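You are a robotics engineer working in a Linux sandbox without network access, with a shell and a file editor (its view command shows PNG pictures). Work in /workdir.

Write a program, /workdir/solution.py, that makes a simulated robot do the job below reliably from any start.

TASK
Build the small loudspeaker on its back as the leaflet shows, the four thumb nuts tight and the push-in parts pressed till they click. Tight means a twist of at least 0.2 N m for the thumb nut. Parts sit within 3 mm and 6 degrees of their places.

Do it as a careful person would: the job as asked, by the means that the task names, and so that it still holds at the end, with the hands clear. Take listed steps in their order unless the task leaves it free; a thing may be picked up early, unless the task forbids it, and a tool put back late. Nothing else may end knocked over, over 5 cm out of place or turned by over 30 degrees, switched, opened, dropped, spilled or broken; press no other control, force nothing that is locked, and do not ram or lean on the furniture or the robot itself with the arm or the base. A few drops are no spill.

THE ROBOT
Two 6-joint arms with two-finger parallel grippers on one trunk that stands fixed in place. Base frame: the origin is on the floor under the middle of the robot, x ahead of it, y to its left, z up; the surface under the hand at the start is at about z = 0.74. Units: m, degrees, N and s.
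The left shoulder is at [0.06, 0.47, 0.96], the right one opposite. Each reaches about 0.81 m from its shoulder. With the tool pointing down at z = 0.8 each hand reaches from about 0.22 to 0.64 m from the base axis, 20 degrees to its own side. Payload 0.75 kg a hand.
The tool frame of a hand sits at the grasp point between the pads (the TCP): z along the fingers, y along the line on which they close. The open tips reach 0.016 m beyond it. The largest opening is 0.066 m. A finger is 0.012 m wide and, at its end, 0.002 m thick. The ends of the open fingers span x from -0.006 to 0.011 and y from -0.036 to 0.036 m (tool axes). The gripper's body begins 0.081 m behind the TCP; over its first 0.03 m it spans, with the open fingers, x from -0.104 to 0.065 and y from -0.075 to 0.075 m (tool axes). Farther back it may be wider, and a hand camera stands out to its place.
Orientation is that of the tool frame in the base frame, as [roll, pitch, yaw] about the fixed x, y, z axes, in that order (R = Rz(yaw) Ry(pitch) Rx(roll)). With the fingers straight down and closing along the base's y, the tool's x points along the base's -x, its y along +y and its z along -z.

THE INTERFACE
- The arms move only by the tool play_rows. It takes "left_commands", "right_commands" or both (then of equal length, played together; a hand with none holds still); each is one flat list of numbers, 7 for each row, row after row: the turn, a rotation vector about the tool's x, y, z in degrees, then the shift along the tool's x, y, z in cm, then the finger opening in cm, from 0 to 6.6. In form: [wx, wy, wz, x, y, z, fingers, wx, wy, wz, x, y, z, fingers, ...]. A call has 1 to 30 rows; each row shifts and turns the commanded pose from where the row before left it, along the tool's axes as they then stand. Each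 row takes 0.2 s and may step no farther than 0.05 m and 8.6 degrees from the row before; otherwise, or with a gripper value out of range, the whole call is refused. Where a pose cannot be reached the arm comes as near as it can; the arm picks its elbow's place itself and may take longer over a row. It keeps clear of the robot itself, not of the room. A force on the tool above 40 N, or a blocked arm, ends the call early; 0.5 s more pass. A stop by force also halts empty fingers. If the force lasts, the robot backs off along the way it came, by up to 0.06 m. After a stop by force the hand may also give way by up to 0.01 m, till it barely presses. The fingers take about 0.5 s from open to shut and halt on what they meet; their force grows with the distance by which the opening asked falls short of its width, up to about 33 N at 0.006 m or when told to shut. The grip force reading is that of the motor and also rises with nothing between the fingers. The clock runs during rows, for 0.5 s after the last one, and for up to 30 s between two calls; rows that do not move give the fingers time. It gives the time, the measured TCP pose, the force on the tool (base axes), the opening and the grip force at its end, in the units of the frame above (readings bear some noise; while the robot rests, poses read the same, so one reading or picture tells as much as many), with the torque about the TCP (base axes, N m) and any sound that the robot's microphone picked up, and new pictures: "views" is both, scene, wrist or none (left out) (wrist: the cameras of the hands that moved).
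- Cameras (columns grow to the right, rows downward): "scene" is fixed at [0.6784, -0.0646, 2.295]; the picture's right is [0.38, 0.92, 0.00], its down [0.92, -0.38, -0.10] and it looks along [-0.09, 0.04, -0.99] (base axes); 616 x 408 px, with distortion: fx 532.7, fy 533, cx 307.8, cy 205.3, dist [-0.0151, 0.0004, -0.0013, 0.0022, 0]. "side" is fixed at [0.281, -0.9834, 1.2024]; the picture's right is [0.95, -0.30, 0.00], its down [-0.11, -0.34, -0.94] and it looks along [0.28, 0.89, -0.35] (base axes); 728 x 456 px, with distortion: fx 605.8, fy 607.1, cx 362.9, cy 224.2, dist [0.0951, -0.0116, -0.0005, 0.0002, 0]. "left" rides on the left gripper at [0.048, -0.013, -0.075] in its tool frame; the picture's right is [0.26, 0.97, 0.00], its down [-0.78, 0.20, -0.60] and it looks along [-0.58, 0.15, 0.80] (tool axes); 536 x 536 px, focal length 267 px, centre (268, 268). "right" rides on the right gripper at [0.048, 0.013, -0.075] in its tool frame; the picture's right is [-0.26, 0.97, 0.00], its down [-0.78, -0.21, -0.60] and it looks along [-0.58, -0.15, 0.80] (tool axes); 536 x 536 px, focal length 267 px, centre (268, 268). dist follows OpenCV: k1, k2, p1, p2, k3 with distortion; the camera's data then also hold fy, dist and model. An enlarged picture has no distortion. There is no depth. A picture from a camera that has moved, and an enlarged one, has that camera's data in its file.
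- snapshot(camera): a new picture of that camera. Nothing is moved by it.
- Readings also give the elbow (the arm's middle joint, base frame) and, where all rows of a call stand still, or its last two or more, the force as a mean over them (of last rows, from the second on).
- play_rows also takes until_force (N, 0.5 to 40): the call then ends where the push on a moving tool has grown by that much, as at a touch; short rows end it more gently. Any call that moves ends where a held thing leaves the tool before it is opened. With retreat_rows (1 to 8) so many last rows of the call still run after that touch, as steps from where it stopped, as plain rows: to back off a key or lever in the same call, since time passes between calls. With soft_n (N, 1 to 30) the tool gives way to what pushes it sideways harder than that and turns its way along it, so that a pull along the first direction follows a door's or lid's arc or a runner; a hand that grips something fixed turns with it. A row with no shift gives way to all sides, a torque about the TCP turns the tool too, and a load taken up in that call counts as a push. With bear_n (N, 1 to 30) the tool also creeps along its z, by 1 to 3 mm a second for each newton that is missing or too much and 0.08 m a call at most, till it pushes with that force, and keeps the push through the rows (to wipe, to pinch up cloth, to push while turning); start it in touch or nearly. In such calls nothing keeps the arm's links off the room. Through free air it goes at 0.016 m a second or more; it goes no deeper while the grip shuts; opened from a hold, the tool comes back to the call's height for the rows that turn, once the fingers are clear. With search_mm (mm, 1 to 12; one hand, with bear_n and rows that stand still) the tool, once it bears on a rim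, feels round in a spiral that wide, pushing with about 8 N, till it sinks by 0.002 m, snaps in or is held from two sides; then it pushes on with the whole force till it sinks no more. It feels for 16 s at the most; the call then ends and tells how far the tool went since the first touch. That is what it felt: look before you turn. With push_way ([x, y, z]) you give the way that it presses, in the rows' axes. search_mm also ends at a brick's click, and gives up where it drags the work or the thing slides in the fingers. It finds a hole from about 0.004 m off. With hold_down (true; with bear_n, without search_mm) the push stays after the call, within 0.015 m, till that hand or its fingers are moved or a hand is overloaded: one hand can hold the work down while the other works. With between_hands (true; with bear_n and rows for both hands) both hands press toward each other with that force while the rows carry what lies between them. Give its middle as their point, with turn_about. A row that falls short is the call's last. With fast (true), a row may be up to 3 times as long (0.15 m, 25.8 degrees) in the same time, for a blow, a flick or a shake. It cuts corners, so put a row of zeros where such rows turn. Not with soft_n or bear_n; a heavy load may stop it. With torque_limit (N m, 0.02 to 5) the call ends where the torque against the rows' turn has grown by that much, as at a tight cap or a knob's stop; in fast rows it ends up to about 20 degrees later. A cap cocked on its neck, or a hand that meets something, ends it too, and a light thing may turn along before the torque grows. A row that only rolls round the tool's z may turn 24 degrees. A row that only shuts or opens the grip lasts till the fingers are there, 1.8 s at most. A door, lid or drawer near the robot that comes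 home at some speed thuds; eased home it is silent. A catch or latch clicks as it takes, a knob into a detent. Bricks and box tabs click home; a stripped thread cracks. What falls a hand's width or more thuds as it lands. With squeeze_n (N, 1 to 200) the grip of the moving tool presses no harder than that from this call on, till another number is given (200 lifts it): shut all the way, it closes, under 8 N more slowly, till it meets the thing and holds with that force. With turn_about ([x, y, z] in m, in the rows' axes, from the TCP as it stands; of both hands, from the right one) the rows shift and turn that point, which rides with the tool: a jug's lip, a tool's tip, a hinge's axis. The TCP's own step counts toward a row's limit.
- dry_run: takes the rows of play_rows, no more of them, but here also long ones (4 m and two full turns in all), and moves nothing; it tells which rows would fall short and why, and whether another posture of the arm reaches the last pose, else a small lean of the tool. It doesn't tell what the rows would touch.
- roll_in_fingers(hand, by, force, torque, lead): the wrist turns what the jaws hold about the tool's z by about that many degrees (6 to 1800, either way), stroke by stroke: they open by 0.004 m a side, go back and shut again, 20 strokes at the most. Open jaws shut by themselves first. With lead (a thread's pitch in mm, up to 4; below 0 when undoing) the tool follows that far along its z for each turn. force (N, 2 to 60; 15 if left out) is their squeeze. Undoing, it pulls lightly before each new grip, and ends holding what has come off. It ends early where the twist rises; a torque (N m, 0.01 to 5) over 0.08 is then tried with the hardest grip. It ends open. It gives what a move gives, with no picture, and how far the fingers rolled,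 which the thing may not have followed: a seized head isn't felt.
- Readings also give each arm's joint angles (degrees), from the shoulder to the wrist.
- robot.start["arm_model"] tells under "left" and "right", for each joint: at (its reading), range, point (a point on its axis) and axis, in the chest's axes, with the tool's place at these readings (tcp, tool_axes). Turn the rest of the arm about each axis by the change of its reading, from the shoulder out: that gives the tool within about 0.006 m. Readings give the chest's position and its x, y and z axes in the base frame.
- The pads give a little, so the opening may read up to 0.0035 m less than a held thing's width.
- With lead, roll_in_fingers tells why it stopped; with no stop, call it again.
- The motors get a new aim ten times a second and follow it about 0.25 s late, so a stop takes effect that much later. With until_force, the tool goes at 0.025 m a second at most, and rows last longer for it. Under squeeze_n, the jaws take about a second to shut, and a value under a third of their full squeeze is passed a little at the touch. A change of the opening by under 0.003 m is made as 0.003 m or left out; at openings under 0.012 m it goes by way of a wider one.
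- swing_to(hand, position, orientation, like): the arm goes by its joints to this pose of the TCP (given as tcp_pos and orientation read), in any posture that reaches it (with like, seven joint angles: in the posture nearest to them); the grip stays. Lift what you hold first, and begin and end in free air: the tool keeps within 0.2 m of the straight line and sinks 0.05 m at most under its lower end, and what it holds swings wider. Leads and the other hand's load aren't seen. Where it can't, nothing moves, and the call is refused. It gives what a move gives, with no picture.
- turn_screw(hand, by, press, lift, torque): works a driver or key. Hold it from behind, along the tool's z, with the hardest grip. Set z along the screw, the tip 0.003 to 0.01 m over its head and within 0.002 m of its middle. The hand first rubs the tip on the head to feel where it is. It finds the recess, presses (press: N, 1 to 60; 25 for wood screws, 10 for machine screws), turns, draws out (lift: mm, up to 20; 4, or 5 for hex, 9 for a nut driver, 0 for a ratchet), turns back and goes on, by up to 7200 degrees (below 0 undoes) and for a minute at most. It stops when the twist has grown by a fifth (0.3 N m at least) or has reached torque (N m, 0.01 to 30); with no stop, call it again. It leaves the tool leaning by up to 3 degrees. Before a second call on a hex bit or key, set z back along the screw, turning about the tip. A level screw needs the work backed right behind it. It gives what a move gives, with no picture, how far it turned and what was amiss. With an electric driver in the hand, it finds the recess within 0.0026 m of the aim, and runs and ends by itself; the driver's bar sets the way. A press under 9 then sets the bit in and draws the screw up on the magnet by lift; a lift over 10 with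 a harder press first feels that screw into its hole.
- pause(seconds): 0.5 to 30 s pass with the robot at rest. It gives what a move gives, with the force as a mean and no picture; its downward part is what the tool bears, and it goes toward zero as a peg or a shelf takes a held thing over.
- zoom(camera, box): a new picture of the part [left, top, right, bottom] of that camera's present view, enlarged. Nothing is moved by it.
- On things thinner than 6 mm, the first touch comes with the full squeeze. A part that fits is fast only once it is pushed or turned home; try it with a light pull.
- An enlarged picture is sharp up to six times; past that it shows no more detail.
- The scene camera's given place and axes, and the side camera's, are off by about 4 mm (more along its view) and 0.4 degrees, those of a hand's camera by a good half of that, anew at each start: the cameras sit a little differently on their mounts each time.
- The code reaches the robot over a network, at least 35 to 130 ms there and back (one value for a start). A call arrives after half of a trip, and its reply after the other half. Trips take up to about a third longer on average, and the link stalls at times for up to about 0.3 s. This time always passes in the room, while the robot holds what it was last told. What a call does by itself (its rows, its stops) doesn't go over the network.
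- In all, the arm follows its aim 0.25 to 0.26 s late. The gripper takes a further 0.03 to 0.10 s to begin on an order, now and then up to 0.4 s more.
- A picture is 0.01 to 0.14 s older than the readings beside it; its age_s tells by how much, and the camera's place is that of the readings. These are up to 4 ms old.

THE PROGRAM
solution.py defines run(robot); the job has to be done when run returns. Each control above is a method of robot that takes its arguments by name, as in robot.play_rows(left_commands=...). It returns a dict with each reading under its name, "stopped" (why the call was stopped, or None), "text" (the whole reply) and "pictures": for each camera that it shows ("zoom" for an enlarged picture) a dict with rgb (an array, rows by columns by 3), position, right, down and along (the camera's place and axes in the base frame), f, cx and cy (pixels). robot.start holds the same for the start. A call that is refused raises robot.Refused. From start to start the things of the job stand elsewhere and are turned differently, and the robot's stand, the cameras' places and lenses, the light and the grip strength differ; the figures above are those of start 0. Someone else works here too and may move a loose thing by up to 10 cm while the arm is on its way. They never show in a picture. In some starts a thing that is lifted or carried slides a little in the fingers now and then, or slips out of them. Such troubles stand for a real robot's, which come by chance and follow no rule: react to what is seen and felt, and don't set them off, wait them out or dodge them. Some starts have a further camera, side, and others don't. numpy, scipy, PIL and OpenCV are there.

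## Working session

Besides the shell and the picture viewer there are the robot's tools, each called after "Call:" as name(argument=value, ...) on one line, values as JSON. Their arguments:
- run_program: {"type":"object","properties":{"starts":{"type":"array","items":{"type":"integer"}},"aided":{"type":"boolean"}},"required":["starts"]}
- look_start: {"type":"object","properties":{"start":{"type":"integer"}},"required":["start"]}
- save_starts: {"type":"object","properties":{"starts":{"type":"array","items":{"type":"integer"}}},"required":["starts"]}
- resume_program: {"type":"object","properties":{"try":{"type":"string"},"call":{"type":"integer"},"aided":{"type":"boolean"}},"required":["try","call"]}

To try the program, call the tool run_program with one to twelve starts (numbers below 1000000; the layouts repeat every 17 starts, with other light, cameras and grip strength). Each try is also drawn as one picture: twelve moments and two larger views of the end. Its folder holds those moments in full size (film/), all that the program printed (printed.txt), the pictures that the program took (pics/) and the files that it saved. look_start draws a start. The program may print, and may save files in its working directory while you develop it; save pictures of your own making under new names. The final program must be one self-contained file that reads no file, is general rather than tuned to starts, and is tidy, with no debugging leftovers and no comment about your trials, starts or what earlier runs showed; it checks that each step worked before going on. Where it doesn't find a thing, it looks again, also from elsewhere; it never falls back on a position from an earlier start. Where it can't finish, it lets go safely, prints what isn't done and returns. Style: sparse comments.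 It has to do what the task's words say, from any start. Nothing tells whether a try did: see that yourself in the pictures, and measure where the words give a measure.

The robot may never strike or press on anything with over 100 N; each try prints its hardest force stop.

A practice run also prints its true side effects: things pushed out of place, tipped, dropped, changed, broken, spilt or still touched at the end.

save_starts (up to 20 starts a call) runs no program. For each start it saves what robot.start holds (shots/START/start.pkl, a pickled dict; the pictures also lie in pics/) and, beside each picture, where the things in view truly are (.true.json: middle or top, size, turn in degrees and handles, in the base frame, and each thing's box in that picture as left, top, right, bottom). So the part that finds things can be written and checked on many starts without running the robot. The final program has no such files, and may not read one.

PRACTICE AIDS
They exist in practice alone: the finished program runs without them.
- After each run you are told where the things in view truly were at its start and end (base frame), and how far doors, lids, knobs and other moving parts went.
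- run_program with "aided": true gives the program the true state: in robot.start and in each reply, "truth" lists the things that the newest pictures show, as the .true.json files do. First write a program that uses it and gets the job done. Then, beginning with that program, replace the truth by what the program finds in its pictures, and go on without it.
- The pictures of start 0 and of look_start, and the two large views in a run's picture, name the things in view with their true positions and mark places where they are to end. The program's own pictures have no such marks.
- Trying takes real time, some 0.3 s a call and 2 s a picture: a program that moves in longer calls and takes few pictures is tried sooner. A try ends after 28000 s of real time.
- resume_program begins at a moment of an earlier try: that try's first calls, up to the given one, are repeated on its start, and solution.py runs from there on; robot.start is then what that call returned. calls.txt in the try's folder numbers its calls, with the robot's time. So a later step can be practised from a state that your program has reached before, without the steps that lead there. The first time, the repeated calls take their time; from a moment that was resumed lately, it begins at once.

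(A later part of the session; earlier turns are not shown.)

```bash
cd /workdir && cat src/a_geom.py src/b_shape.py src/c_parts.py
```

```text
"""Builds the small loudspeaker: board, damping blocks, baffle, thumb nuts, drivers, vents, knob."""
import itertools

import cv2
import numpy as np
from scipy.linalg import block_diag
from scipy.spatial import ConvexHull
from scipy.spatial.transform import Rotation

MM = 0.001
DEG = np.pi / 180
TABLE = 0.74
EX, EY, EZ = np.eye(3)
DOWN = np.diag([-1.0, 1.0, -1.0])
HANDS = ("left", "right")


class Trouble(Exception):
    """A step did not work out."""


# ---------------------------------------------------------------- geometry

def norm(v):
    return float(np.linalg.norm(v))


def unit(v):
    return v / (np.linalg.norm(v, axis=-1, keepdims=True) + 1e-12)


def wrap(a, period=2 * np.pi):
    return (a + period / 2) % period - period / 2


def turn(v):
    return cv2.Rodrigues(np.asarray(v, float))[0]


def turn_of(R):
    return Rotation.from_matrix(R).as_rotvec()


def pose(p=(0, 0, 0), R=np.eye(3)):
    T = np.eye(4)
    T[:3, :3], T[:3, 3] = R, p
    return T


def flat_pose(x, y, z, yaw=0.0):
    return pose((x, y, z), turn(EZ * yaw))


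def inv(T):
    return pose(-T[:3, :3].T @ T[:3, 3], T[:3, :3].T)


def apply(T, X):
    return np.asarray(X) @ T[:3, :3].T + T[:3, 3]


def nudged(T, x):
    """T shifted by x[:3] and turned about its own origin by x[3:], both along the outer axes."""
    return pose(T[:3, 3] + x[:3], turn(x[3:]) @ T[:3, :3])


def shifted(T, d):
    return pose(T[:3, 3] + d, T[:3, :3])


def offset(T, base):
    return np.r_[T[:3, 3] - base[:3, 3], turn_of(T[:3, :3] @ base[:3, :3].T)]


def bearing(v):
    return float(np.arctan2(v[1], v[0]))


def level(angle):
    return np.array([np.cos(angle), np.sin(angle), 0.0])


def angle_between(a, b):
    return float(np.arccos(np.clip(unit(a) @ unit(b), -1, 1)))


def turn_onto(a, b):
    return turn(unit(np.cross(a, b)) * angle_between(a, b))


def skew(v):
    return np.array([[0, -v[2], v[1]], [v[2], 0, -v[0]], [-v[1], v[0], 0]])


def carry(lever):
    """Turns a nudge about one point into the same nudge about a point that lies lever away."""
    return np.block([[np.eye(3), -skew(lever)], [np.zeros((3, 3)), np.eye(3)]])


def both(R):
    return np.kron(np.eye(2), R)


def spread(*sigmas):
    """Covariance of a pose from three sigmas in mm and three in degrees."""
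    return np.diag(np.square(np.array(sigmas) * [MM, MM, MM, DEG, DEG, DEG]))

# ---------------------------------------------------------------- shapes

class Shape:
    """Boxes (with holes along z), wedges and bodies turned about z, given in mm."""

    def __init__(self):
        self.boxes, self.holes, self.cones, self.wedges, self.lines, self.rings = [], [], [], [], [], []

    def box(self, centre, size, z, colour, holes=()):
        lo = np.r_[np.subtract(centre, np.divide(size, 2)), z[0]] * MM
        hi = np.r_[np.add(centre, np.divide(size, 2)), z[1]] * MM
        self.boxes.append(np.r_[lo, hi, colour])
        for a, b in itertools.combinations(itertools.product((0, 1), repeat=3), 2):
            if np.abs(np.subtract(a, b)).sum() == 1:
                self.lines.append(np.r_[np.where(a, hi, lo), np.where(b, hi, lo)])
        for x, y, r in holes:
            self.holes.append((len(self.boxes) - 1, x * MM, y * MM, r * MM))
            self.rings += [np.array([x, y, h, r]) * MM for h in z]
        return self

    def lathe(self, centre, *profile):
        """profile: (radius, height, colour of the stretch that follows), from the foot up and inward."""
        for (r0, z0, colour), (r1, z1, _) in zip(profile, profile[1:]):
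            z1 = z1 + 0.02 * (z0 == z1)
            self.cones.append(np.r_[np.array([*centre, r0, z0, r1, z1]) * MM, colour])
        self.rings += [np.array([*centre, z, r]) * MM for r, z, _ in profile if r > 0]
        return self

    def wedge(self, *sections):
        """A black convex body through rectangles (z, x range, y range); the first stretch has edges."""
        corners = np.array([[(x, y, z) for x in xs for y in ys] for z, xs, ys in sections]) * MM
        self.wedges.append(np.unique(ConvexHull(corners.reshape(-1, 3)).equations.round(7), axis=0))
        tip, back = corners[:2]
        self.lines += [np.r_[a, b] for a, b in zip([*tip, *tip], [*back, *tip[[1, 3, 0, 2]]])]
        return self

    def distance(self, X):
        """Distance from points to the shape, with its holes filled and its cones widened to cylinders."""
        gaps = [np.abs(X - (b[:3] + b[3:6]) / 2) - (b[3:6] - b[:3]) / 2 for b in self.boxes]
        gaps += [np.c_[np.hypot(*(X[:, :2] - c[:2]).T) - max(c[2], c[4]),
                       np.abs(X[:, 2] - (c[3] + c[5]) / 2) - abs(c[5] - c[3]) / 2] for c in self.cones]
        return min((np.linalg.norm(np.maximum(g, 0), axis=1) + np.minimum(g.max(1), 0)).min() for g in gaps)

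    def cast(self, eye, rays):
        """Depth, colour and normal of the first surface along each ray."""
        n = np.arange(len(rays))
        depth, colour, normal = np.full(len(n), np.inf), np.zeros((len(n), 3)), np.zeros((len(n), 3))
        rays = np.where(np.abs(rays) < 1e-9, 1e-9, rays)
        if self.boxes:
            B = np.array(self.boxes)
            a, b = (B[:, :3] - eye) / rays[:, None], (B[:, 3:6] - eye) / rays[:, None]
            near = np.minimum(a, b)
            enter, leave, face = near.max(2), np.maximum(a, b).min(2), near.argmax(2)
            for k, x, y, r in self.holes:
                o, d = eye[:2] - (x, y), rays[:, :2]
                qa, qb = (d * d).sum(1), d @ o
                root = np.sqrt(np.maximum(qb * qb - qa * (o @ o - r * r), 0))
                inside = ((-qb - root) / qa < enter[:, k]) & (enter[:, k] < (-qb + root) / qa)
                enter[inside, k], face[inside, k] = ((-qb + root) / qa)[inside], 0
            enter[(enter > leave) | (enter < 0)] = np.inf
            k = enter.argmin(1)
            depth, colour, normal = enter[n, k], B[k, 6:], -np.eye(3)[face[n, k]] * np.sign(rays)
        if self.cones:
            C = np.array(self.cones)
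            slope = (C[:, 4] - C[:, 2]) / (C[:, 5] - C[:, 3])
            o, r, dr = eye[:2] - C[:, :2], C[:, 2] + slope * (eye[2] - C[:, 3]), rays[:, 2:] * slope
            qa, qb = (rays[:, :2] ** 2).sum(1)[:, None] - dr * dr, rays[:, :2] @ o.T - r * dr
            disc = qb * qb - qa * ((o * o).sum(1) - r * r)
            t = (np.array([-1, 1])[:, None, None] * np.sqrt(np.abs(disc)) - qb) / qa
            along = (eye[2] + t * rays[:, 2:] - C[:, 3]) / (C[:, 5] - C[:, 3])
            t = np.where((disc > 0) & (along >= 0) & (along <= 1) & (t > 0), t, np.inf).min(0)
            k = t.argmin(1)
            hit = t[n, k] < depth
            k, t = k[hit], t[n, k][hit]
            out = unit(np.c_[unit(o[k] + t[:, None] * rays[hit, :2]), -slope[k]])
            depth[hit], colour[hit] = t, C[k, 6:]
            normal[hit] = -out * np.sign((out * rays[hit]).sum(1))[:, None]
        for planes in self.wedges:
            speed = rays @ planes[:, :3].T + 1e-12
            t = -(planes[:, :3] @ eye + planes[:, 3]) / speed
            enter, leave = np.where(speed < 0, t, -np.inf).max(1), np.where(speed < 0, np.inf, t).min(1)
            hit = (enter < leave) & (enter > 0) & (enter < depth)
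            depth[hit], colour[hit], normal[hit] = enter[hit], BLACK, 0
        return depth, colour, normal

    def outline(self, eye, pitch):
        """Points and tangents on all edges and silhouettes; pitch(points) gives their spacing."""
        lines = list(self.lines)
        for x, y, r0, z0, r1, z1, *_ in self.cones:
            to = eye[:2] - (x, y)
            cos = (r0 + (r1 - r0) / (z1 - z0) * (eye[2] - z0)) / (norm(to) + 1e-9)
            for side in (-1, 1) if abs(cos) < 1 else ():
                d = level(bearing(to) + side * np.arccos(cos))
                lines.append(np.r_[(x, y, z0) + r0 * d, (x, y, z1) + r1 * d])
        points, tangents = [], []
        for line in lines:
            a, b = line[:3], line[3:]
            n = int(norm(b - a) / pitch((a + b) / 2))
            points.append(a + (np.arange(n)[:, None] + 0.5) / max(n, 1) * (b - a))
            tangents.append(np.tile(unit(b - a), (n, 1)))
        for ring in self.rings:
            a = np.linspace(0, 2 * np.pi, max(8, int(2 * np.pi * ring[3] / pitch(ring[:3]))), endpoint=False)
            points.append(ring[:3] + ring[3] * np.c_[np.cos(a), np.sin(a), 0 * a])
            tangents.append(np.c_[-np.sin(a), np.cos(a), 0 * a])
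        return np.vstack(points), np.vstack(tangents)

WOOD, PLY, WALNUT, SLATE = (185, 140, 85), (175, 132, 80), (85, 58, 48), (72, 70, 75)
STEEL, BRASS, COPPER, RED = (215, 210, 200), (205, 145, 25), (150, 70, 25), (185, 52, 38)
GREEN, YELLOW, WHITE, FOAM = (55, 110, 62), (220, 170, 45), (225, 208, 185), (165, 150, 132)
BLACK, DARK, CONE, ALLOY = (55, 51, 49), (22, 20, 17), (138, 143, 124), (190, 182, 170)
CORNERS = list(itertools.product((-1, 1), repeat=2))
STUDS = [(114 * i, 64 * j) for i, j in CORNERS]
RIM, FACE = 72, 84


def cabinet_shape():
    s = Shape().box((0, 0), (237, 137), (0, 10.3), PLY)
    for k in (-1, 1):
        s.box((0, 74.2 * k), (260, 11.6), (0, RIM), WALNUT).box((124.2 * k, 0), (11.6, 136.8), (0, RIM), WALNUT)
        s.box((28.5 * k - 50, 0), (3.5, 98.5), (10.3, 15.8), PLY)
    for k in (-1, 0, 1):
        s.box((-50, 47.5 * k), (53.5, 3.5), (10.3, 15.8), PLY)
    for i, j in CORNERS:
        s.box((111.4 * i, 61.4 * j), (14, 14), (10.3, 71.6), PLY)
        s.lathe((114 * i, 64 * j), (2.4, 71.6, STEEL), (2.4, 90, STEEL), (0, 91, None))
        s.lathe((72 + 28 * i, 19.3 * j), (4.5, 10.3, WHITE), (4.5, 17, WHITE), (0, 17, None))
        if j < 0:
            s.lathe((72 + 28 * i, -19.3), (2.2, 17, WHITE), (2.2, 24.4, WHITE), (0, 24.4, None))
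    return s


SHAPES = {
    "cabinet": cabinet_shape(),
    "baffle": Shape()
    .box((0, 0), (260, 160), (0, 12), SLATE,
         [(x, y, 3.6) for x, y in STUDS] + [(-50, 0, 45.1), (58, 0, 18.7), (30, 50, 13.5), (30, -50, 13.5)])
    .lathe((108, 0), (4.8, 12, STEEL), (4.8, 14.2, STEEL), (2.4, 14.2, STEEL), (2.4, 24, STEEL), (0, 24, None)),
    "board": Shape()
    .box((0, 0), (72, 55), (0, 2.5), GREEN, [(28, -19, 3), (-28, -19, 3)])
    .box((27, 9), (7.9, 24), (2.5, 9.4), WHITE)
    .lathe((-27, 12), (5.4, 2.5, YELLOW), (5.4, 14.3, YELLOW), (0, 14.3, None))
    .lathe((0, 0), (16, 2.5, BLACK), (16, 4.7, BLACK), (14.7, 4.7, COPPER), (14.7, 23, BLACK), (16, 23, BLACK),
           (16, 25, BLACK), (0, 25, None)),
    "block": Shape().box((0, 0), (49.4, 40.4), (0, 23.7), FOAM),
    "nut": Shape().lathe((0, 0), (9, 0, BLACK), (9, 4.5, BLACK), (13.4, 4.5, BRASS), (13.4, 14, BRASS),
                         (3.3, 14, BLACK), (3.3, 0, None)),
    "woofer": Shape().lathe((0, 0), (30, 0, BLACK), (30, 14, BLACK), (44, 44.5, BLACK), (54, 44.5, BLACK),
                            (54, 48.5, BLACK), (41, 48.5, DARK), (34.1, 46.3, CONE), (10.8, 40, COPPER),
                            (10.8, 61, COPPER), (7, 68, COPPER), (0, 71, None)),
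    "tweeter": Shape().lathe((0, 0), (18.2, 0, (150, 120, 80)), (18.2, 21.5, BLACK), (25, 21.5, (200, 160, 110)),
                             (25, 30.6, ALLOY), (22, 32.2, ALLOY), (11, 27.6, BLACK), (0, 29.5, None)),
    "vent": Shape().lathe((0, 0), (10, 0, RED), (11.9, 0, RED), (13.1, 1.8, RED), (13.1, 42.3, RED), (17, 42.3, RED),
                          (17, 51.4, RED), (13.9, 51.4, (90, 20, 12)), (10, 0, None)),
    "knob": Shape().lathe((0, 0), (8.6, 0, (95, 78, 60)), (7.9, 10.9, WHITE), (7.6, 19, WHITE), (0, 19, None)),
}



def fingers_shape(gap, whole=True):
    s = Shape()
    for k in (-1, 1):
        tip, middle, knee, root = ((z, xs, k * (gap / 2 / MM + np.array(ys))) for z, xs, ys in FINGER)
        s.wedge(tip, middle)
        if whole:
            s.wedge(middle, knee).wedge(knee, root)
    return s


FINGER = [(15.2, (-1, 8.6), (0, 2.3)), (-20, (-13.6, 15.8), (3.4, 17.3)), (-44, (-22, 24), (5.3, 29)),
          (-81, (-25, 29), (7, 33))]
CLOUDS = {kind: shape.outline(EZ, lambda _: 0.015)[0] for kind, shape in SHAPES.items()}
BODY = np.array([p for xs, ys, zs in [((-25, 0, 30), range(-75, 76, 15), (-81,)),
                                      ((45, 65), (-25, -8, 8, 25), (-66, -85, -105)),
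                                      ((-45, -65, -88, -110), (-24, 0, 24), (-100, -125))]
                 for p in itertools.product(xs, ys, zs)]) * MM
FINGER_CLOUD = fingers_shape(0).outline(EZ, lambda _: 0.009)[0]


def hand_cloud(gap):
    return np.vstack([BODY, FINGER_CLOUD + np.sign(FINGER_CLOUD[:, 1:2] + 1e-9) * EY * gap / 2])


class Grip:
    """Where the pads meet a part (mm) and the heading along which they close (None: any; AXIAL: along z).

    A grip with a penalty serves only to move the part nearer, not to fit it.
    """

    def __init__(self, point, heading, width, squeeze=200, penalty=0.0, spare=20, lean=50, skew=0):
        self.point, self.heading, self.width = np.array(point) * MM, heading, width * MM
        self.opening, self.squeeze, self.penalty = min(width + spare, 66) * MM, squeeze, penalty
        self.lean, self.skews = lean * DEG, {0, -skew * DEG, skew * DEG}


AXIAL = "axial"
PAD = np.array([2.5, 0, 8.5]) * MM
GRIPS = {
    "cabinet": [*(Grip((x, 74.2 * k, 56), 90, 11.6, spare=26, lean=30) for x in (-70, 0, 70) for k in (-1, 1)),
                *(Grip((124.2 * k, 0, 56), 0, 11.6, spare=26, lean=30) for k in (-1, 1))],
    "board": [*(Grip((0, 0, 16), heading, 29.4, 25) for heading in (90, 70, 110)), Grip((0, 0, 24), None, 32, 25, 0.7)],
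    "block": [Grip((0, 0, 17), 0, 49.4, 8), Grip((0, 0, 15), 90, 40.4, 8, 0.1, spare=26, skew=18)],
    "baffle": [Grip((17.2, 0, 7), 0, 44.2, spare=16, lean=36),
               *(Grip((3.3, 33.3 * k, 7), 32 * k, 35.8, 200, 1, spare=12, lean=21) for k in (-1, 1)),
               *(Grip((-50, 62.5 * k, 7), 90, 35, 200, 2) for k in (-1, 1)),
               *(Grip((30, 71.7 * k, 7), 90, 16.5, 200, 2.2, spare=12, lean=29) for k in (-1, 1)),
               Grip((103.4, 0, 7), 0, 53.3, 200, 2.4, lean=36), Grip((-112.5, 0, 7), 0, 35, 200, 2.6)],
    "nut": [Grip((0, 0, 10), None, 26.8, 25)],
    "woofer": [Grip((0, 0, 53), None, 21.6)],
    "tweeter": [Grip((0, 0, 30), None, 50)],
    "vent": [Grip((0, 0, 51), None, 34)],
    "knob": [Grip((0, 0, 14), None, 16.2)],
}
GRIPS_LYING = {
    "vent": [Grip((0, 0, 47), None, 34), Grip((0, 0, 27), None, 26.2, 25, 1.5, skew=22),
             Grip((0, 0, 25.7), AXIAL, 51.4, 25, 2)],
    "knob": [Grip((0, 0, 10), None, 16.2, skew=22), Grip((0, 0, 9.5), AXIAL, 19, 25, 1, skew=18)],
}
# In the leaflet's order: where each part's foot goes, in the cabinet's frame (mm).
SEATS = [("board", (72, 0, 17)), ("block", (-50, -23.75, 10.3)), ("block", (-50, 23.75, 10.3)),
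         ("baffle", (0, 0, RIM)), *(("nut", (*STUDS[k], FACE)) for k in (0, 3, 1, 2)),
         ("tweeter", (58, 0, FACE - 21.5)), ("woofer", (-50, 0, FACE - 44.5)),
         ("vent", (30, -50, FACE - 42.3)), ("vent", (30, 50, FACE - 42.3)), ("knob", (108, 0, FACE + 2.2))]
# Height of each part's foot when it first meets the work (mm).
FIRST_TOUCH = {"board": 24.4, "block": 15.8, "baffle": 91, "nut": 91, "tweeter": FACE, "woofer": FACE - 36,
               "vent": FACE, "knob": RIM + 24}


class Part:
    def __init__(self, kind, T):
        self.kind, self.pose, self.shape, self.cloud = kind, T, SHAPES[kind], CLOUDS[kind]
        self.seat = None

    @property
    def place(self):
        return self.pose[:3, 3]

    @property
    def upright(self):
        return self.pose[2, 2] > 0.9

    @property
    def round(self):
        return not self.shape.boxes
```

```bash
cd /workdir && cat src/d_view.py src/e_kin.py src/f_arm.py
```

```text
# ---------------------------------------------------------------- seeing

class View:
    """A picture with the pose of its camera (x right, y down, z along)."""

    def __init__(self, picture, camera=None):
        self.rgb = picture["rgb"].astype(np.float32)
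        self.f, self.centre = float(picture["f"]), np.array([picture["cx"], picture["cy"]]) - 0.5
        self.size = np.array(self.rgb.shape[1::-1])
        self.camera = camera_pose(picture) if camera is None else camera
        self.arm, self.fingers = None, []
        self.key = picture['position'], picture['age_s'], picture['cx']  #D

    def project(self, X):
        q = (np.asarray(X) - self.camera[:3, 3]) @ self.camera[:3, :3]
        return q[..., :2] / np.maximum(q[..., 2:], 1e-3) * self.f + self.centre, q[..., 2]

    def rays(self, uv):
        return np.c_[(uv - self.centre) / self.f, np.ones(len(uv))] @ self.camera[:3, :3].T

    def on_plane(self, uv, z):
        rays = self.rays(np.reshape(uv, (-1, 2)))
        return self.camera[:3, 3] + rays * (z - self.camera[2, 3]) / np.minimum(rays[:, 2:], -1e-3)

    def inside(self, uv, margin=3):
        return ((uv > margin) & (uv < self.size - 1 - margin)).all(-1)

    def render(self, uv, bodies):
        """Depth, expected colour and index of the body (-1: none) seen at these pixels."""
        rays = self.rays(uv)
        depth, colour, owner = np.full(len(uv), np.inf), np.tile(np.float64(WOOD), (len(uv), 1)), np.full(len(uv), -1)
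        for k, (shape, T) in enumerate(bodies):
            d, c, n = shape.cast(apply(inv(T), self.camera[:3, 3]), rays @ T[:3, :3])
            hit = d < depth
            depth[hit], owner[hit] = d[hit], k
            colour[hit] = c[hit] * (0.6 + 0.4 * np.clip(n[hit] @ T[2, :3], 0, 1))[:, None]
        return depth, colour, owner

    def edges(self, shape, T, others=(), pitch=4.0):
        """The visible edges of a shape: points in its frame, normals in the picture, expected colour steps."""
        eye = apply(inv(T), self.camera[:3, 3])
        P, tangent = shape.outline(eye, lambda p: pitch * norm(p - eye) / self.f)
        uv, z = self.project(apply(T, P))
        along = self.project(apply(T, P + 1e-4 * tangent))[0] - uv
        keep = self.inside(uv) & (z > 0.02) & (np.linalg.norm(along, axis=1) * z / self.f > 2e-5)
        P, uv, z, normal = P[keep], uv[keep], z[keep], unit(along[keep])[:, ::-1] * (1, -1)
        probes = np.vstack([uv + k * normal for k in (-0.15, 0.15, -1.2, 1.2)])
        depth, colour, owner = (a.reshape(4, len(P), *a.shape[1:])
                                for a in self.render(probes, [(shape, T), *others, *self.fingers]))
        slack = np.maximum(1.5 * MM, 2.5 * z / self.f)
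        close, far = colour[1] - colour[0], colour[3] - colour[2]
        strength = np.linalg.norm(far, axis=1) / np.linalg.norm(colour[2] + colour[3], axis=1) * 2
        keep = ((depth[:2].min(0) > z - slack) & (owner[:2] == 0).any(0) & (strength > 0.15)
                & ((owner[2:] <= 0) | (depth[2:] > z - slack)).all(0) & ((close * far).sum(1) > 0.3 * (far * far).sum(1)))
        return P[keep], normal[keep], unit(far[keep])

    def response(self, uv, normal, step, reach, blur):
        """How well the picture matches the expected colour steps, along each normal."""
        s = np.arange(-reach - 1.0, reach + 1.1, 0.5)
        image = cv2.GaussianBlur(self.rgb, (0, 0), blur)
        profile = 0
        for side in (-1.2, 0, 1.2):
            at = (uv + side * normal[:, ::-1] * (1, -1))[:, None] + s[:, None] * normal[:, None]
            profile = profile + cv2.remap(image, at.astype(np.float32), None, cv2.INTER_LINEAR,
                                          borderMode=cv2.BORDER_REPLICATE) / 3
        change = profile[:, 4:] - profile[:, :-4]
        size = np.linalg.norm(change, axis=2)
        agree = np.einsum("nsc,nc->ns", change, step) / (size + 1e-6)
        mean = unit(profile[:, 4:] + profile[:, :-4])
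        hue = np.linalg.norm(change - mean * (change * mean).sum(2, keepdims=True), axis=2)
        return s[2:-2], size * np.clip(agree + 0.1, 0, 1) + hue, np.linalg.norm(profile[:, 2:-2], axis=2)

    def candidates(self, uv, normal, step, reach, blur):
        """For each edge point the few best places along its normal, and how distinct they are (0 to 1)."""
        s, score, bright = self.response(uv, normal, step, reach, blur)
        a, b, c = score[:, :-2], score[:, 1:-1], score[:, 2:]
        peak = np.where((b >= a) & (b > c), b / (bright[:, 1:-1] * 0.06 + 6) * max(1, blur), 0)
        rows, best = np.arange(len(uv))[:, None], np.argsort(-peak, axis=1)[:, :4]
        fine = 0.25 * (a - c) / np.minimum(a - 2 * b + c, -1e-6)
        peak = peak[rows, best]
        return (s[1:-1] + np.clip(fine, -0.25, 0.25))[rows, best], np.clip(peak - 0.45, 0, None) / (peak + 0.3)

    def jacobian(self, X, origin, normal):
        """Change of the edges' places along their normals with a nudge of the body."""
        q = (X - self.camera[:3, 3]) @ self.camera[:3, :3]
        g = (np.c_[normal, -(normal * q[:, :2]).sum(1) / q[:, 2]] * self.f / q[:, 2:]) @ self.camera[:3, :3].T
        return np.c_[g, np.cross(X - origin, g)]

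    def coarse(self, shape, T, others, reach):
        """Slides a shape across the picture, by up to reach pixels, to where its edges match best."""
        P, normal, step = self.edges(shape, T, others)
        if len(P) < 8:
            return T, 0.0
        pick = np.linspace(0, len(P) - 1, min(len(P), 150)).astype(int)
        (uv, z), normal, step = self.project(apply(T, P[pick])), normal[pick], step[pick]
        grid = float(np.clip(np.ptp(uv, axis=0).max() / 45, 1, 4))
        image = cv2.GaussianBlur(self.rgb, (0, 0), 0.8 * grid)
        scale = (np.linalg.norm(image, axis=2, keepdims=True) * 0.06 + 6) / grid * 4
        gx, gy = (cv2.Sobel(image, -1, dx, 1 - dx) / scale for dx in (1, 0))
        s = np.arange(-(reach // grid), reach // grid + 1) * grid
        shifts = np.stack(np.meshgrid(s, s), -1).reshape(-1, 2)
        shifts = shifts[np.linalg.norm(shifts, axis=1) <= reach]
        at = (uv[None] + shifts[:, None]).astype(np.float32)
        ax, ay = ((cv2.remap(g, at, None, cv2.INTER_LINEAR) * step).sum(2) for g in (gx, gy))
        across = ax * normal[:, 0] + ay * normal[:, 1]
        score = (np.clip(across, 0, None) ** 3 / (np.hypot(ax, ay) ** 3 + 0.8 * np.hypot(ax, ay) ** 2 + 0.05)).mean(1)
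        k = np.argmax(score * (1 - 0.15 * (shifts ** 2).sum(1) / reach ** 2))
        return shifted(T, self.camera[:3, :2] @ shifts[k] * np.median(z) / self.f), float(score[k])

    def fit(self, shape, prior, cov, others=(), start=None, reach=8):
        """Fits a shape's edges to the picture, given a prior pose and its covariance."""
        T = prior if start is None else start
        firm = np.linalg.inv(cov)
        for reach in [r for r in (16, 8, 4) if r <= reach] + [2.5, 2]:
            P, normal, step = self.edges(shape, T, others)
            if len(P) < 8:
                return Fit(prior, np.zeros((6, 6)), 0.0, 0)
            seen = self.project(apply(T, P))[0]
            places, distinct = self.candidates(seen, normal, step, int(reach + 1), max(0.7, reach / 8))
            for width in np.geomspace(reach * 0.7, max(reach * 0.25, 0.7), 5):
                X = apply(T, P)
                miss = places - ((self.project(X)[0] - seen) * normal).sum(1)[:, None]
                vote = distinct / (1 + (miss / width) ** 2) ** 2
                rows, k = np.arange(len(P)), vote.argmax(1)
                miss, J = miss[rows, k], self.jacobian(X, T[:3, 3], normal)
                weight = vote[rows, k] / (width ** 2 + len(P) / 150)
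                info = (J.T * weight) @ J
                T = nudged(T, np.linalg.solve(info + firm, J.T @ (weight * miss) - firm @ offset(T, prior)))
        good = np.clip(2.5 * distinct, 0, 1) * (np.abs(places - (places[rows, k] - miss)[:, None]) < 1.2)
        return Fit(T, info, float(good.max(1).mean()), len(P))

    def find(self, shape, prior, cov, others=(), least=0.6):
        """Like fit, but searches as widely as the covariance asks."""
        reach = 3 * np.sqrt(np.linalg.eigvalsh(cov[:3, :3])[-1]) * self.f / norm(prior[:3, 3] - self.camera[:3, 3])
        fit = self.fit(shape, prior, cov, others) if reach < 12 else Fit(prior, None, 0.0, 0)
        if fit.quality < max(least, 0.8):
            twist = min(np.sqrt(cov[5, 5]), 10 * DEG)
            steps = int(twist / DEG / 1.5 + 0.5) if shape.boxes or prior[2, 2] < 0.9 else 0
            starts = [self.coarse(shape, nudged(prior, np.r_[0, 0, 0, 0, 0, a]), others, np.clip(reach, 15, 90))
                      for a in np.linspace(-2 * twist, 2 * twist, 2 * min(steps, 3) + 1) * (steps > 0)]
            for start, _ in sorted(starts, key=lambda s: -s[1])[:2]:
                fit = max(fit, self.fit(shape, prior, cov, others, start), key=lambda f: f.quality)
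        log_fit(self, shape, prior, fit, others)  #D
        return fit


class Fit:
    def __init__(self, T, info, quality, count):
        self.pose, self.info, self.quality, self.count = T, info, quality, count


def camera_pose(picture):
    axes = np.array([picture["right"], picture["down"], picture["along"]], float).T
    return pose(picture["position"], Rotation.from_matrix(axes).as_matrix())


# ---------------------------------------------------------------- arm kinematics

SHOULDER = {"left": np.array([0.06, 0.47, 0.96]), "right": np.array([0.06, -0.47, 0.96])}
UPPER, FORE, WRIST = np.array([0.06, 0.0, 0.3]), 0.3, 0.1997
AXES = (EZ, EY, EY, EX, EY, EX)
HAND_AXES = np.array([[0.0, 0, 1], [0, 1, 0], [-1, 0, 0]])
LIMITS = np.radians([[-150, -60, -60, -100, 15, -166], [150, 68, 70, 100, 120, 166]])


def forward(side, q):
    """Tool pose and its Jacobian for joint angles q (the elbow reads 0 at a right angle)."""
    p, R, points, axes = SHOULDER[side], np.eye(3), [], []
    for angle, axis, link in zip(q, AXES, (0 * EX, UPPER, FORE * EX, 0 * EX, WRIST * EX, 0 * EX)):
        points.append(p)
        axes.append(R @ axis)
        R = R @ turn(axis * angle)
        p = p + R @ link
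    return pose(p, R @ HAND_AXES), np.c_[np.cross(axes, p - np.array(points)), axes].T


def inverse(side, T):
    """Joint angles for a tool pose, with the arm stretched toward it if it is too far."""
    w = T[:3, 3] - WRIST * T[:3, 2] - SHOULDER[side]
    upper, far = norm(UPPER), norm(w)
    lift = np.arccos(np.clip((upper ** 2 + far ** 2 - FORE ** 2) / (2 * upper * far), -1, 1))
    bend = np.arccos(np.clip((far ** 2 - upper ** 2 - FORE ** 2) / (2 * upper * FORE), -1, 1))
    slope = np.arctan2(w[2], norm(w[:2])) + lift
    heading, shoulder = bearing(w), np.arctan2(UPPER[2], UPPER[0]) - slope
    M = (turn(EZ * heading) @ turn(EY * (bend - slope))).T @ T[:3, :3] @ HAND_AXES.T
    return np.array([heading, shoulder, bend - slope - shoulder, np.arctan2(M[1, 0], -M[2, 0]),
                     np.arccos(np.clip(M[0, 0], -1, 1)), np.arctan2(M[0, 1], M[0, 2])])



class Arm:
    """One arm. Its methods take and give true poses; the errors of its readings are in offsets and mount."""

    # Every descent starts with the joints set off like this, so that their friction always acts the same way.
    PRELOAD = np.radians([0.6, 0, -2.2, 1.2, 2.2, 1.5])

    def __init__(self, robot, side):
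        self.robot, self.side, self.shoulder = robot, side, SHOULDER[side]
        self.take(robot.start)
        self.command = self.reading
        self.mount = self.stated_mount = inv(self.reading) @ camera_pose(robot.start["pictures"][side])
        self.offsets, self.lead = np.zeros(6), np.radians([-0.1, 0, 0.5, -0.2, -0.4, -0.2])
        self.opening, self.load, self.hold, self.parked = 0.066, None, None, False

    def take(self, reply):
        turned = Rotation.from_euler("xyz", reply[self.side + "_orientation"], degrees=True)
        self.reading = pose(reply[self.side + "_tcp_pos"], turned.as_matrix())
        self.gap, self.text = reply[self.side + "_finger_gap"], reply["text"].lower()
        log("call", self.side, reply["time_s"], (self.reading[:3, 3] * 1000).round(1), round(self.gap * 1000, 1), reply[self.side + "_ft_force"], reply["text"].split("time_s")[0].strip(), *[v for k, v in reply.items() if "sound" in k])  #D
        if reply["stopped"]:
            self.command = self.reading
        return reply["stopped"]

    @property
    def pose(self):
        return forward(self.side, inverse(self.side, self.reading) + self.offsets)[0]

    def joints(self, T):
        return inverse(self.side, T) - self.offsets

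    def radius(self, p):
        return np.linalg.norm((p - self.shoulder)[..., :2], axis=-1)

    def strain(self, T):
        """How awkward a tool pose is for this arm; infinite where it is out of range."""
        q = self.joints(T)
        if (q < LIMITS[0]).any() or (q > LIMITS[1]).any() or self.radius(T[:3, 3] - WRIST * T[:3, 2]) < 0.25:
            return np.inf
        q = q / DEG
        return (min(0, q[2] + 35) / 35) ** 2 + (q[3] / 90) ** 2 + (max(0, abs(q[5]) - 110) / 100) ** 2

    def drawn_in(self, T):
        """The pose itself, or one nearer to the shoulder where it is too far."""
        w = T[:3, 3] - WRIST * T[:3, 2] - self.shoulder
        excess = norm(w[:2]) - np.sqrt(0.596 ** 2 - w[2] ** 2)
        return shifted(T, -level(bearing(w)) * max(excess, 0))

    def play(self, *legs, **options):
        """Moves the commanded pose through legs of (pose, metres a row)."""
        rows = []
        for goal, step in legs:
            spin, shift = turn_of(self.command[:3, :3].T @ goal[:3, :3]), goal[:3, 3] - self.command[:3, 3]
            n = int(max(norm(shift) / step, norm(spin) / min(8 * DEG, 5 * step))) + 1
            rows += [[*spin / n / DEG, *shift / n * 100 @ self.command[:3, :3] @ turn(spin * k / n)] for k in range(n)]
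            self.command = goal
        for first in range(0, len(rows), 30):
            self.send(rows[first:first + 30], **options)

    def send(self, rows, **options):
        flat = [float(x) for row in rows for x in (*row, self.opening * 100)]
        if self.take(self.robot.play_rows(**{self.side + "_commands": flat}, **options)):
            raise Trouble(f"the {self.side} arm was stopped")

    def stay(self, rows=1, **options):
        self.send([[0] * 6] * rows, **options)

    def set_fingers(self, opening, squeeze=200):
        self.opening = float(np.clip(opening, 0, 0.066))
        self.stay(squeeze_n=squeeze)

    def aim(self, T):
        return forward(self.side, self.joints(T) + self.lead)[0]

    def swing(self, T):
        q, sign = self.joints(T), -1 if self.side == "left" else 1
        self.command, self.parked = forward(self.side, q)[0], False
        like = np.insert(q / DEG * (sign, 1, 1, sign, 1, sign) + (0, 0, 90, 0, 0, 0), 2, 0)
        angles = Rotation.from_matrix(self.command[:3, :3]).as_euler("xyz", degrees=True)
        if self.take(self.robot.swing_to(hand=self.side, position=self.command[:3, 3].tolist(),
                                         orientation=angles.tolist(), like=like.tolist())):
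            raise Trouble(f"the {self.side} arm was stopped")

    def rise(self, height):
        """Lifts the tool straight up by at least this much."""
        goal = self.reading[2, 3] + height
        for _ in range(3):
            missing = goal - self.reading[2, 3]
            if missing > 0.002:
                slack = max(0, self.reading[2, 3] - self.command[2, 3] + 0.018)
                self.play((self.drawn_in(shifted(self.command, EZ * (missing + slack))), 0.025))

    def descend(self, T, height=0.035, free=True):
        """Comes down to a pose from above; in free air it also learns by how much the joints trail."""
        goal = self.aim(T)
        top = forward(self.side, inverse(self.side, self.drawn_in(shifted(goal, EZ * height))) + self.PRELOAD)[0]
        self.play((top, 0.03), (shifted(goal, EZ * 0.4 * height), 0.012), (goal, 0.006))
        miss = offset(self.pose, T)
        if free:
            self.lead = np.clip(inverse(self.side, self.command) - inverse(self.side, self.reading), -3 * DEG, 3 * DEG)
        log("descend miss", *mmdeg(miss), "lead", (self.lead / DEG).round(1))  #D
        return miss

    def sink(self, depth, step=0.004):
        self.play((shifted(self.command, -EZ * depth), step))

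    def look(self):
        picture = self.robot.snapshot(camera=self.side)["pictures"][self.side]
        self.reading = camera_pose(picture) @ inv(self.stated_mount)
        view = View(picture)
        self.place_view(view)
        return view

    def place_view(self, view):
        view.arm, view.camera, view.fingers = self, self.pose @ self.mount, [(fingers_shape(self.gap), self.pose)]


class Calibration:
    """A Kalman filter over both arms' joint offsets and camera mounts, the scene camera and the work."""

    SLOTS = {"left": (slice(0, 6), slice(6, 12)), "right": (slice(12, 18), slice(18, 24))}
    SCENE, WORK = slice(24, 30), slice(30, 36)

    def __init__(self, arms):
        self.arms, self.scene, self.work = arms, np.zeros(6), np.eye(4)
        arm = [np.diag(np.square(np.radians([1.5, 1, 1, 3, 1.5, 3]))), spread(2, 2, 2.5, 0.25, 0.25, 0.25)]
        self.cov = block_diag(*arm, *arm, spread(4, 4, 8, 0.4, 0.4, 0.4), spread(0, 0, 0.3, 0.05, 0.05, 0))

    def loosen(self, shift, twist):
        self.cov[self.WORK, self.WORK] += spread(shift, shift, 0, 0, 0, twist)

    def sensitivity(self, view, point):
        """How a thing at this point seems to move in a view with each of the errors."""
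        H, from_camera = np.zeros((6, len(self.cov))), carry(point - view.camera[:3, 3])
        if view.arm is None:
            H[:, self.SCENE] = -from_camera
        else:
            tool, J = forward(view.arm.side, inverse(view.arm.side, view.arm.pose))
            joints, mount = self.SLOTS[view.arm.side]
            H[:, joints], H[:, mount] = -carry(point - tool[:3, 3]) @ J, -from_camera @ both(tool[:3, :3])
        return H

    def doubt(self, view, point):
        H = self.sensitivity(view, point)
        return H @ self.cov @ H.T

    def learn(self, view, shape, T, H, noise, others, least):
        """Fits a shape that is expected at T and corrects the errors; gives its pose in the corrected view."""
        S = H @ self.cov @ H.T + noise
        fit = view.find(shape, T, S, others, least)
        if fit.quality < least:
            return None
        gain = self.cov @ H.T
        change = gain @ np.linalg.solve(S, offset(fit.pose, T))
        self.cov += np.diag((0.04 * change) ** 2) - gain @ np.linalg.solve(np.eye(6) + fit.info @ S, fit.info) @ gain.T
        self.cov = (self.cov + self.cov.T) / 2
        seen = inv(view.camera) @ fit.pose
        for arm in self.arms:
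            joints, mount = self.SLOTS[arm.side]
            arm.offsets, arm.mount = arm.offsets + change[joints], nudged(arm.mount, change[mount])
        self.scene, self.work = self.scene + change[self.SCENE], nudged(self.work, change[self.WORK])
        if view.arm is None:
            view.camera = nudged(view.camera, change[self.SCENE])
        else:
            view.arm.place_view(view)
            log("offsets", view.arm.side, (view.arm.offsets / DEG).round(1), mmdeg(offset(view.arm.mount, view.arm.stated_mount))[0])  #D
        return view.camera @ seen

    def see_work(self, view, shape, others, least=0.6):
        H = self.sensitivity(view, self.work[:3, 3])
        H[:, self.WORK] = np.eye(6)
        return self.learn(view, shape, self.work, H, spread(0.8, 0.8, 0.8, 0.25, 0.25, 0.25), others, least)

    def see_fingers(self, arm):
        view = arm.look()
        H, view.fingers = self.sensitivity(view, arm.pose[:3, 3]), []
        H[:, self.SLOTS[arm.side][0]] = 0
        noise = spread(0.3, 0.2, 0.3, 0.05, 0.05, 0.05)
        return self.learn(view, fingers_shape(arm.gap, False), arm.pose, H, noise, (), 0.85) is not None
```

```bash
cd /workdir && cat src/g_plan.py
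```

```text
# ---------------------------------------------------------------- planning

STAND = (0.19, 0.83)
ROOM = np.array([[0.21, -0.52], [0.68, 0.56]])
CELL = 0.004
TILTS = np.radians([0, -10, 10, -20, 20, -28, 28, -35, 35, -41, 41, -47, 47])
REGRASP = 1.6


class Grasp:
    """An arm, a grip, and the tool's pose in the part's frame before and after the fingers shut."""

    def __init__(self, arm, grip, taking, tool, tilt, cost):
        self.arm, self.grip, self.taking, self.tool, self.tilt, self.cost = arm, grip, taking, tool, tilt, cost


def cheapest(options, surcharge, tries=400):
    """Of (cost, option) pairs the best, with a surcharge that is slow to work out."""
    best = (np.inf, None)
    for cost, option in sorted(options, key=lambda o: o[0])[:tries]:
        if cost >= best[0]:
            break
        best = min(best, (cost + surcharge(option), option), key=lambda o: o[0])
    return best


def outline_of(points):
    return cv2.convexHull(np.float32(points[:, :2]))[:, 0]


def glide(start, goal, share):
    """The cabinet's pose on its way over the table, clear of the robot's stand."""
    step = offset(goal, start) * share
    T = nudged(start, step * (1, 1, 0, 0, 0, 1))
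    return shifted(T, EX * max(0, STAND[0] + 0.02 - apply(T, CLOUDS["cabinet"])[:, 0].min()))


class Bench:
    """What lies where, and how the hands can get at it."""

    def __init__(self, arms):
        self.arms, self.parts, self.reserved = arms, [], None

    def of_kind(self, kind):
        return [p for p in self.parts if p.kind == kind]

    def loose(self, kind=None):
        return [p for p in self.parts if p.seat is None and p.kind != "cabinet" and kind in (None, p.kind)]

    def others(self, view, *skip):
        """The bodies that may hide the first of these parts."""
        box = view.project(apply(skip[0].pose, skip[0].cloud))[0]
        seen = [(p, view.project(apply(p.pose, p.cloud))[0]) for p in self.parts if p not in skip]
        return [(p.shape, p.pose) for p, uv in seen if (uv.min(0) < box.max(0)).all() and (uv.max(0) > box.min(0)).all()]

    def clearance(self, X, skip):
        room = [0.06, np.maximum(X[:, 0] - STAND[0], X[:, 2] - STAND[1]).min()]
        for part in self.parts:
            near = X[np.linalg.norm(X - part.place, axis=1) < np.linalg.norm(part.cloud, axis=1).max() + 0.06]
            if part not in skip and len(near):
                room.append(part.shape.distance(apply(inv(part.pose), near)))
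        return min(room)

    def crowding(self, T, opening, skip):
        X = apply(T, hand_cloud(opening))
        room = min(self.clearance(X, skip), X[:len(BODY), 2].min() - TABLE - 0.006)
        return np.inf if room < 0.002 else (max(0, 0.016 - room) / 0.01) ** 2 + max(0, X[:, 1].max() - 0.61) * 30

    def grasps(self, part, arms):
        """All grasps within the arms' range, with a cost that leaves out how crowded they are."""
        found, up = [], part.pose[:3, 2] if part.upright else EZ
        across = unit(np.cross(EZ, part.pose[:3, 2]))
        for grip in GRIPS[part.kind] if part.upright else GRIPS_LYING.get(part.kind, ()):
            if part.upright:
                headings = range(0, 180, 15) if grip.heading is None else [grip.heading]
                lines = [part.pose[:3, :3] @ level(a * DEG) for a in headings]
            else:
                lines = [np.cross(across, EZ) if grip.heading == AXIAL else across]
            point = apply(part.pose, grip.point)
            for line, sign, tilt in itertools.product(lines, (-1, 1), TILTS[np.abs(TILTS) <= grip.lean]):
                y, z = sign * line, turn(line * tilt) @ -up
                R = np.c_[np.cross(y, z), y, z]
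                T = pose(point - R @ PAD, R)
                T = shifted(T, EZ * max(0, TABLE + 0.002 - apply(T, FINGER_CLOUD)[:, 2].min()))
                for arm, twist in itertools.product(arms, grip.skews):
                    taking = inv(part.pose) @ pose(point, turn(EZ * twist)) @ shifted(T, -point)
                    cost = arm.strain(part.pose @ taking) + abs(tilt) + grip.penalty + 3 * abs(twist)
                    if cost < np.inf:
                        found.append(Grasp(arm, grip, taking, inv(part.pose) @ T, tilt, cost))
        return found

    def grasp_crowding(self, part, grasp):
        return self.crowding(part.pose @ grasp.taking, grasp.grip.opening, [part])

    def varied_grasps(self, part):
        """The best few grasps for each arm and tilt."""
        every, chosen = sorted(self.grasps(part, self.arms), key=lambda g: g.cost), []
        for arm, tilt in itertools.product(self.arms, set(np.abs(TILTS))):
            alike = [g for g in every if g.arm is arm and abs(g.tilt) == tilt][:24]
            for grasp in alike:
                grasp.cost += self.grasp_crowding(part, grasp)
            chosen += sorted((g for g in alike if g.cost < np.inf), key=lambda g: g.cost)[:4]
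        return chosen

    def seat_for(self, part, grasp, work, seat):
        """The cost of seating a part with this grasp, and its pose in the cabinet's frame."""
        def options():
            for yaw in np.arange(0, 360, 15) if part.round else (0, 180) if part.kind == "block" else (0,):
                S = pose(seat, turn(EZ * yaw * DEG))
                T = work @ S @ grasp.tool
                outward = (S @ grasp.tool)[:2, 0] @ seat[:2] / 0.1
                high = shifted(T, EZ * (FIRST_TOUCH[part.kind] * MM - seat[2] + 0.008))
                yield grasp.arm.strain(high) + 0.4 * (1.3 - outward), S

        skip = [part, *self.of_kind("baffle")]
        return cheapest(options(), lambda S: min(2, 0.3 * self.crowding(work @ S @ grasp.tool, grasp.grip.opening, skip)))

    def direct(self, part, work, seat):
        """A grasp with which an arm can both take the part and seat it, or None."""
        if not part.upright:
            return None
        options = [(g.cost, g) for g in self.grasps(part, self.fitters(part.kind, work, seat)) if g.grip.penalty == g.tilt == 0]
        return cheapest(options, lambda g: self.grasp_crowding(part, g) + self.seat_for(part, g, work, seat)[0])[1]

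    def fitters(self, kind, work, seat):
        reach = {arm: arm.radius(apply(work, seat + GRIPS[kind][0].point)) for arm in self.arms}
        return [arm for arm in self.arms if reach[arm] < max(0.578, min(reach.values()) + 1e-6)]

    def free_room(self, skip):
        """Gives a function that tells how far points on the table are from the nearest thing."""
        def cells(p):
            return np.round((p[..., :2] - ROOM[0] + 0.1) / CELL).astype(np.int32)

        free = np.ones(cells(ROOM[1] + 0.1)[::-1], np.uint8)
        for part in self.parts:
            if part is not skip:
                corners = cells(outline_of(apply(part.pose, part.cloud)))
                cv2.fillConvexPoly(free, corners, 0)
                cv2.polylines(free, [corners], True, 0, 9 if part.kind == "cabinet" else 1)
        if self.reserved is not None:
            cv2.fillConvexPoly(free, cells(self.reserved), 0)
            cv2.polylines(free, [cells(self.reserved)], True, 0, 9)
        distance = cv2.distanceTransform(free, cv2.DIST_L2, 5) * CELL

        def room(p):
            at = np.clip(cells(p), 0, np.array(free.shape[::-1]) - 1)
            inside = ((p[..., :2] > ROOM[0]) & (p[..., :2] < ROOM[1])).all(-1)
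            return distance[at[..., 1], at[..., 0]] * inside

        return room

    def work_left(self, p, axis, fitters):
        """How much more handling a part needs that rests at p with its axis pointing this way."""
        def fetch(r):
            near = (np.clip(r - 0.51, 0, None) / 0.07) ** 2 + (np.clip(0.33 - r, 0, None) / 0.05) ** 2
            return np.where(r < 0.565, near, REGRASP * (1 + (r > 0.67)) + 6 * (r - 0.5))

        if axis[2] > 0.9:
            return np.min([fetch(arm.radius(p)) for arm in fitters], axis=0)
        return REGRASP + np.min([fetch(arm.radius(p + 0.17 * axis)) + 0.5 * REGRASP * (arm not in fitters)
                                 + (unit((arm.shoulder - p)[..., :2]) @ axis[:2]) ** 2 for arm in self.arms], axis=0)

    def relay(self, part, fitters):
        """A grasp and a resting pose on the table from which the part is easier to fit; None if there is none."""
        grasps, room = self.varied_grasps(part), self.free_room(part)
        spots = np.array([(x, y, 0) for x in np.arange(0.23, 0.66, 0.015) for y in np.arange(-0.5, 0.55, 0.015)])
        stood = pose(EZ * TABLE, turn_onto(part.pose[:3, 2], EZ) @ part.pose[:3, :3])
        options, now = [], self.work_left(part.place, part.pose[:3, 2], fitters)
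        for rest, yaw in itertools.product([stood] + [shifted(part.pose, -part.place * (1, 1, 0))] * (not part.upright),
                                           np.radians(np.arange(0, 360, 20))):
            rest = flat_pose(0, 0, 0, yaw) @ rest
            rim = outline_of(apply(rest, part.cloud))
            rim = np.vstack([rim * k + np.roll(rim, 1, axis=0) * (1 - k) for k in np.arange(0, 1, 0.1 if len(rim) < 12 else 1)])
            gap = room(spots[:, None, :2] + np.vstack([rim, rim / 2])).min(1)
            left = self.work_left(spots, rest[:3, 2], fitters)
            cost = (np.where(gap > 0.012, (np.clip(0.045 - gap, 0, None) / 0.03) ** 2, np.inf) + left
                    + 5 * (left > max(now - 1, 0.8)) + np.linalg.norm((spots - part.place)[:, :2], axis=1))
            for grasp in grasps:
                T = rest @ grasp.tool
                wrist = spots + T[:3, 3] - WRIST * T[:3, 2] - grasp.arm.shoulder
                far = np.linalg.norm(wrist, axis=1)
                total = cost + np.where((far < 0.594) & (far > 0.3), (np.clip(far - 0.56, 0, None) / 0.05) ** 2, np.inf)
                if T[2, 2] < -0.55:
                    for k in np.argsort(total)[:24:3]:
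                        options.append((total[k] + grasp.cost, (grasp, shifted(rest, spots[k]))))

        def surcharge(option):
            grasp, rest = option
            strain = grasp.arm.strain(rest @ grasp.tool)
            return strain if strain == np.inf else strain + self.crowding(rest @ grasp.tool, grasp.grip.opening, [part])

        return cheapest(options, surcharge, 1500)[1]

    def site(self, cabinet):
        """Where the cabinet should stand so that the hands reach all its seats from straight above."""
        def reach_cost(arm, p):
            r = arm.radius(p)
            return np.inf if r > 0.572 else (max(0, r - 0.53) / 0.05) ** 2

        owners = {kind: [min(self.arms, key=lambda arm: arm.radius(p.place)) for p in self.loose(kind)] for kind in GRIPS}

        def fitting_cost(T):
            total = 0
            for kind, seat in SEATS:
                handover = 5 * REGRASP if kind == "baffle" else REGRASP
                point = apply(T, np.array(seat) * MM + GRIPS[kind][0].point)
                total += min(reach_cost(arm, point) + handover * np.mean([o is not arm for o in owners[kind]] or [0])
                             for arm in self.arms)
            return total

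        options = [(fitting_cost(cabinet.pose) - REGRASP, cabinet.pose)]
        for yaw, y in itertools.product(np.radians(np.arange(0, 360, 15)), np.arange(-0.2, 0.2, 0.015)):
            T = flat_pose(0, y, TABLE, yaw)
            T = shifted(T, EX * (STAND[0] + 0.025 - apply(T, cabinet.cloud)[:, 0].min()))
            options.append((fitting_cost(T) + 1.5 * abs(offset(T, cabinet.pose)[5]), T))

        def surcharge(T):
            return sum(10 if p.kind == "baffle" else 0.7 * REGRASP for p in self.in_the_way(self.swept(cabinet, T)))

        return cheapest(options, surcharge)[1]

    def swept(self, cabinet, goal):
        return outline_of(np.vstack([apply(glide(cabinet.pose, goal, k), cabinet.cloud) for k in np.linspace(0, 1, 7)]))

    def in_the_way(self, area):
        def near(part):
            rim = outline_of(apply(part.pose, part.cloud))
            return max(cv2.pointPolygonTest(area, p.tolist(), True) for p in rim) > -0.012

        return [part for part in self.loose() if near(part)]

    def haul(self, cabinet, goal):
        """The grasp on a wall that takes the cabinet farthest toward its site, and the poses on that way."""
        way = [glide(cabinet.pose, goal, k) for k in np.linspace(0, 1, 11)]
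        options = []
        for grasp in self.grasps(cabinet, self.arms):
            strains = list(itertools.takewhile(np.isfinite, (grasp.arm.strain(T @ grasp.tool) for T in way)))
            if len(strains) > 1:
                options.append((grasp.cost + 1.5 * max(strains) + 0.6 * (len(way) - len(strains)), (grasp, way[:len(strains)])))
        return cheapest(options, lambda o: max(self.crowding(T @ o[0].tool, 0.03, [cabinet]) for T in o[1][::2]))[1]
```

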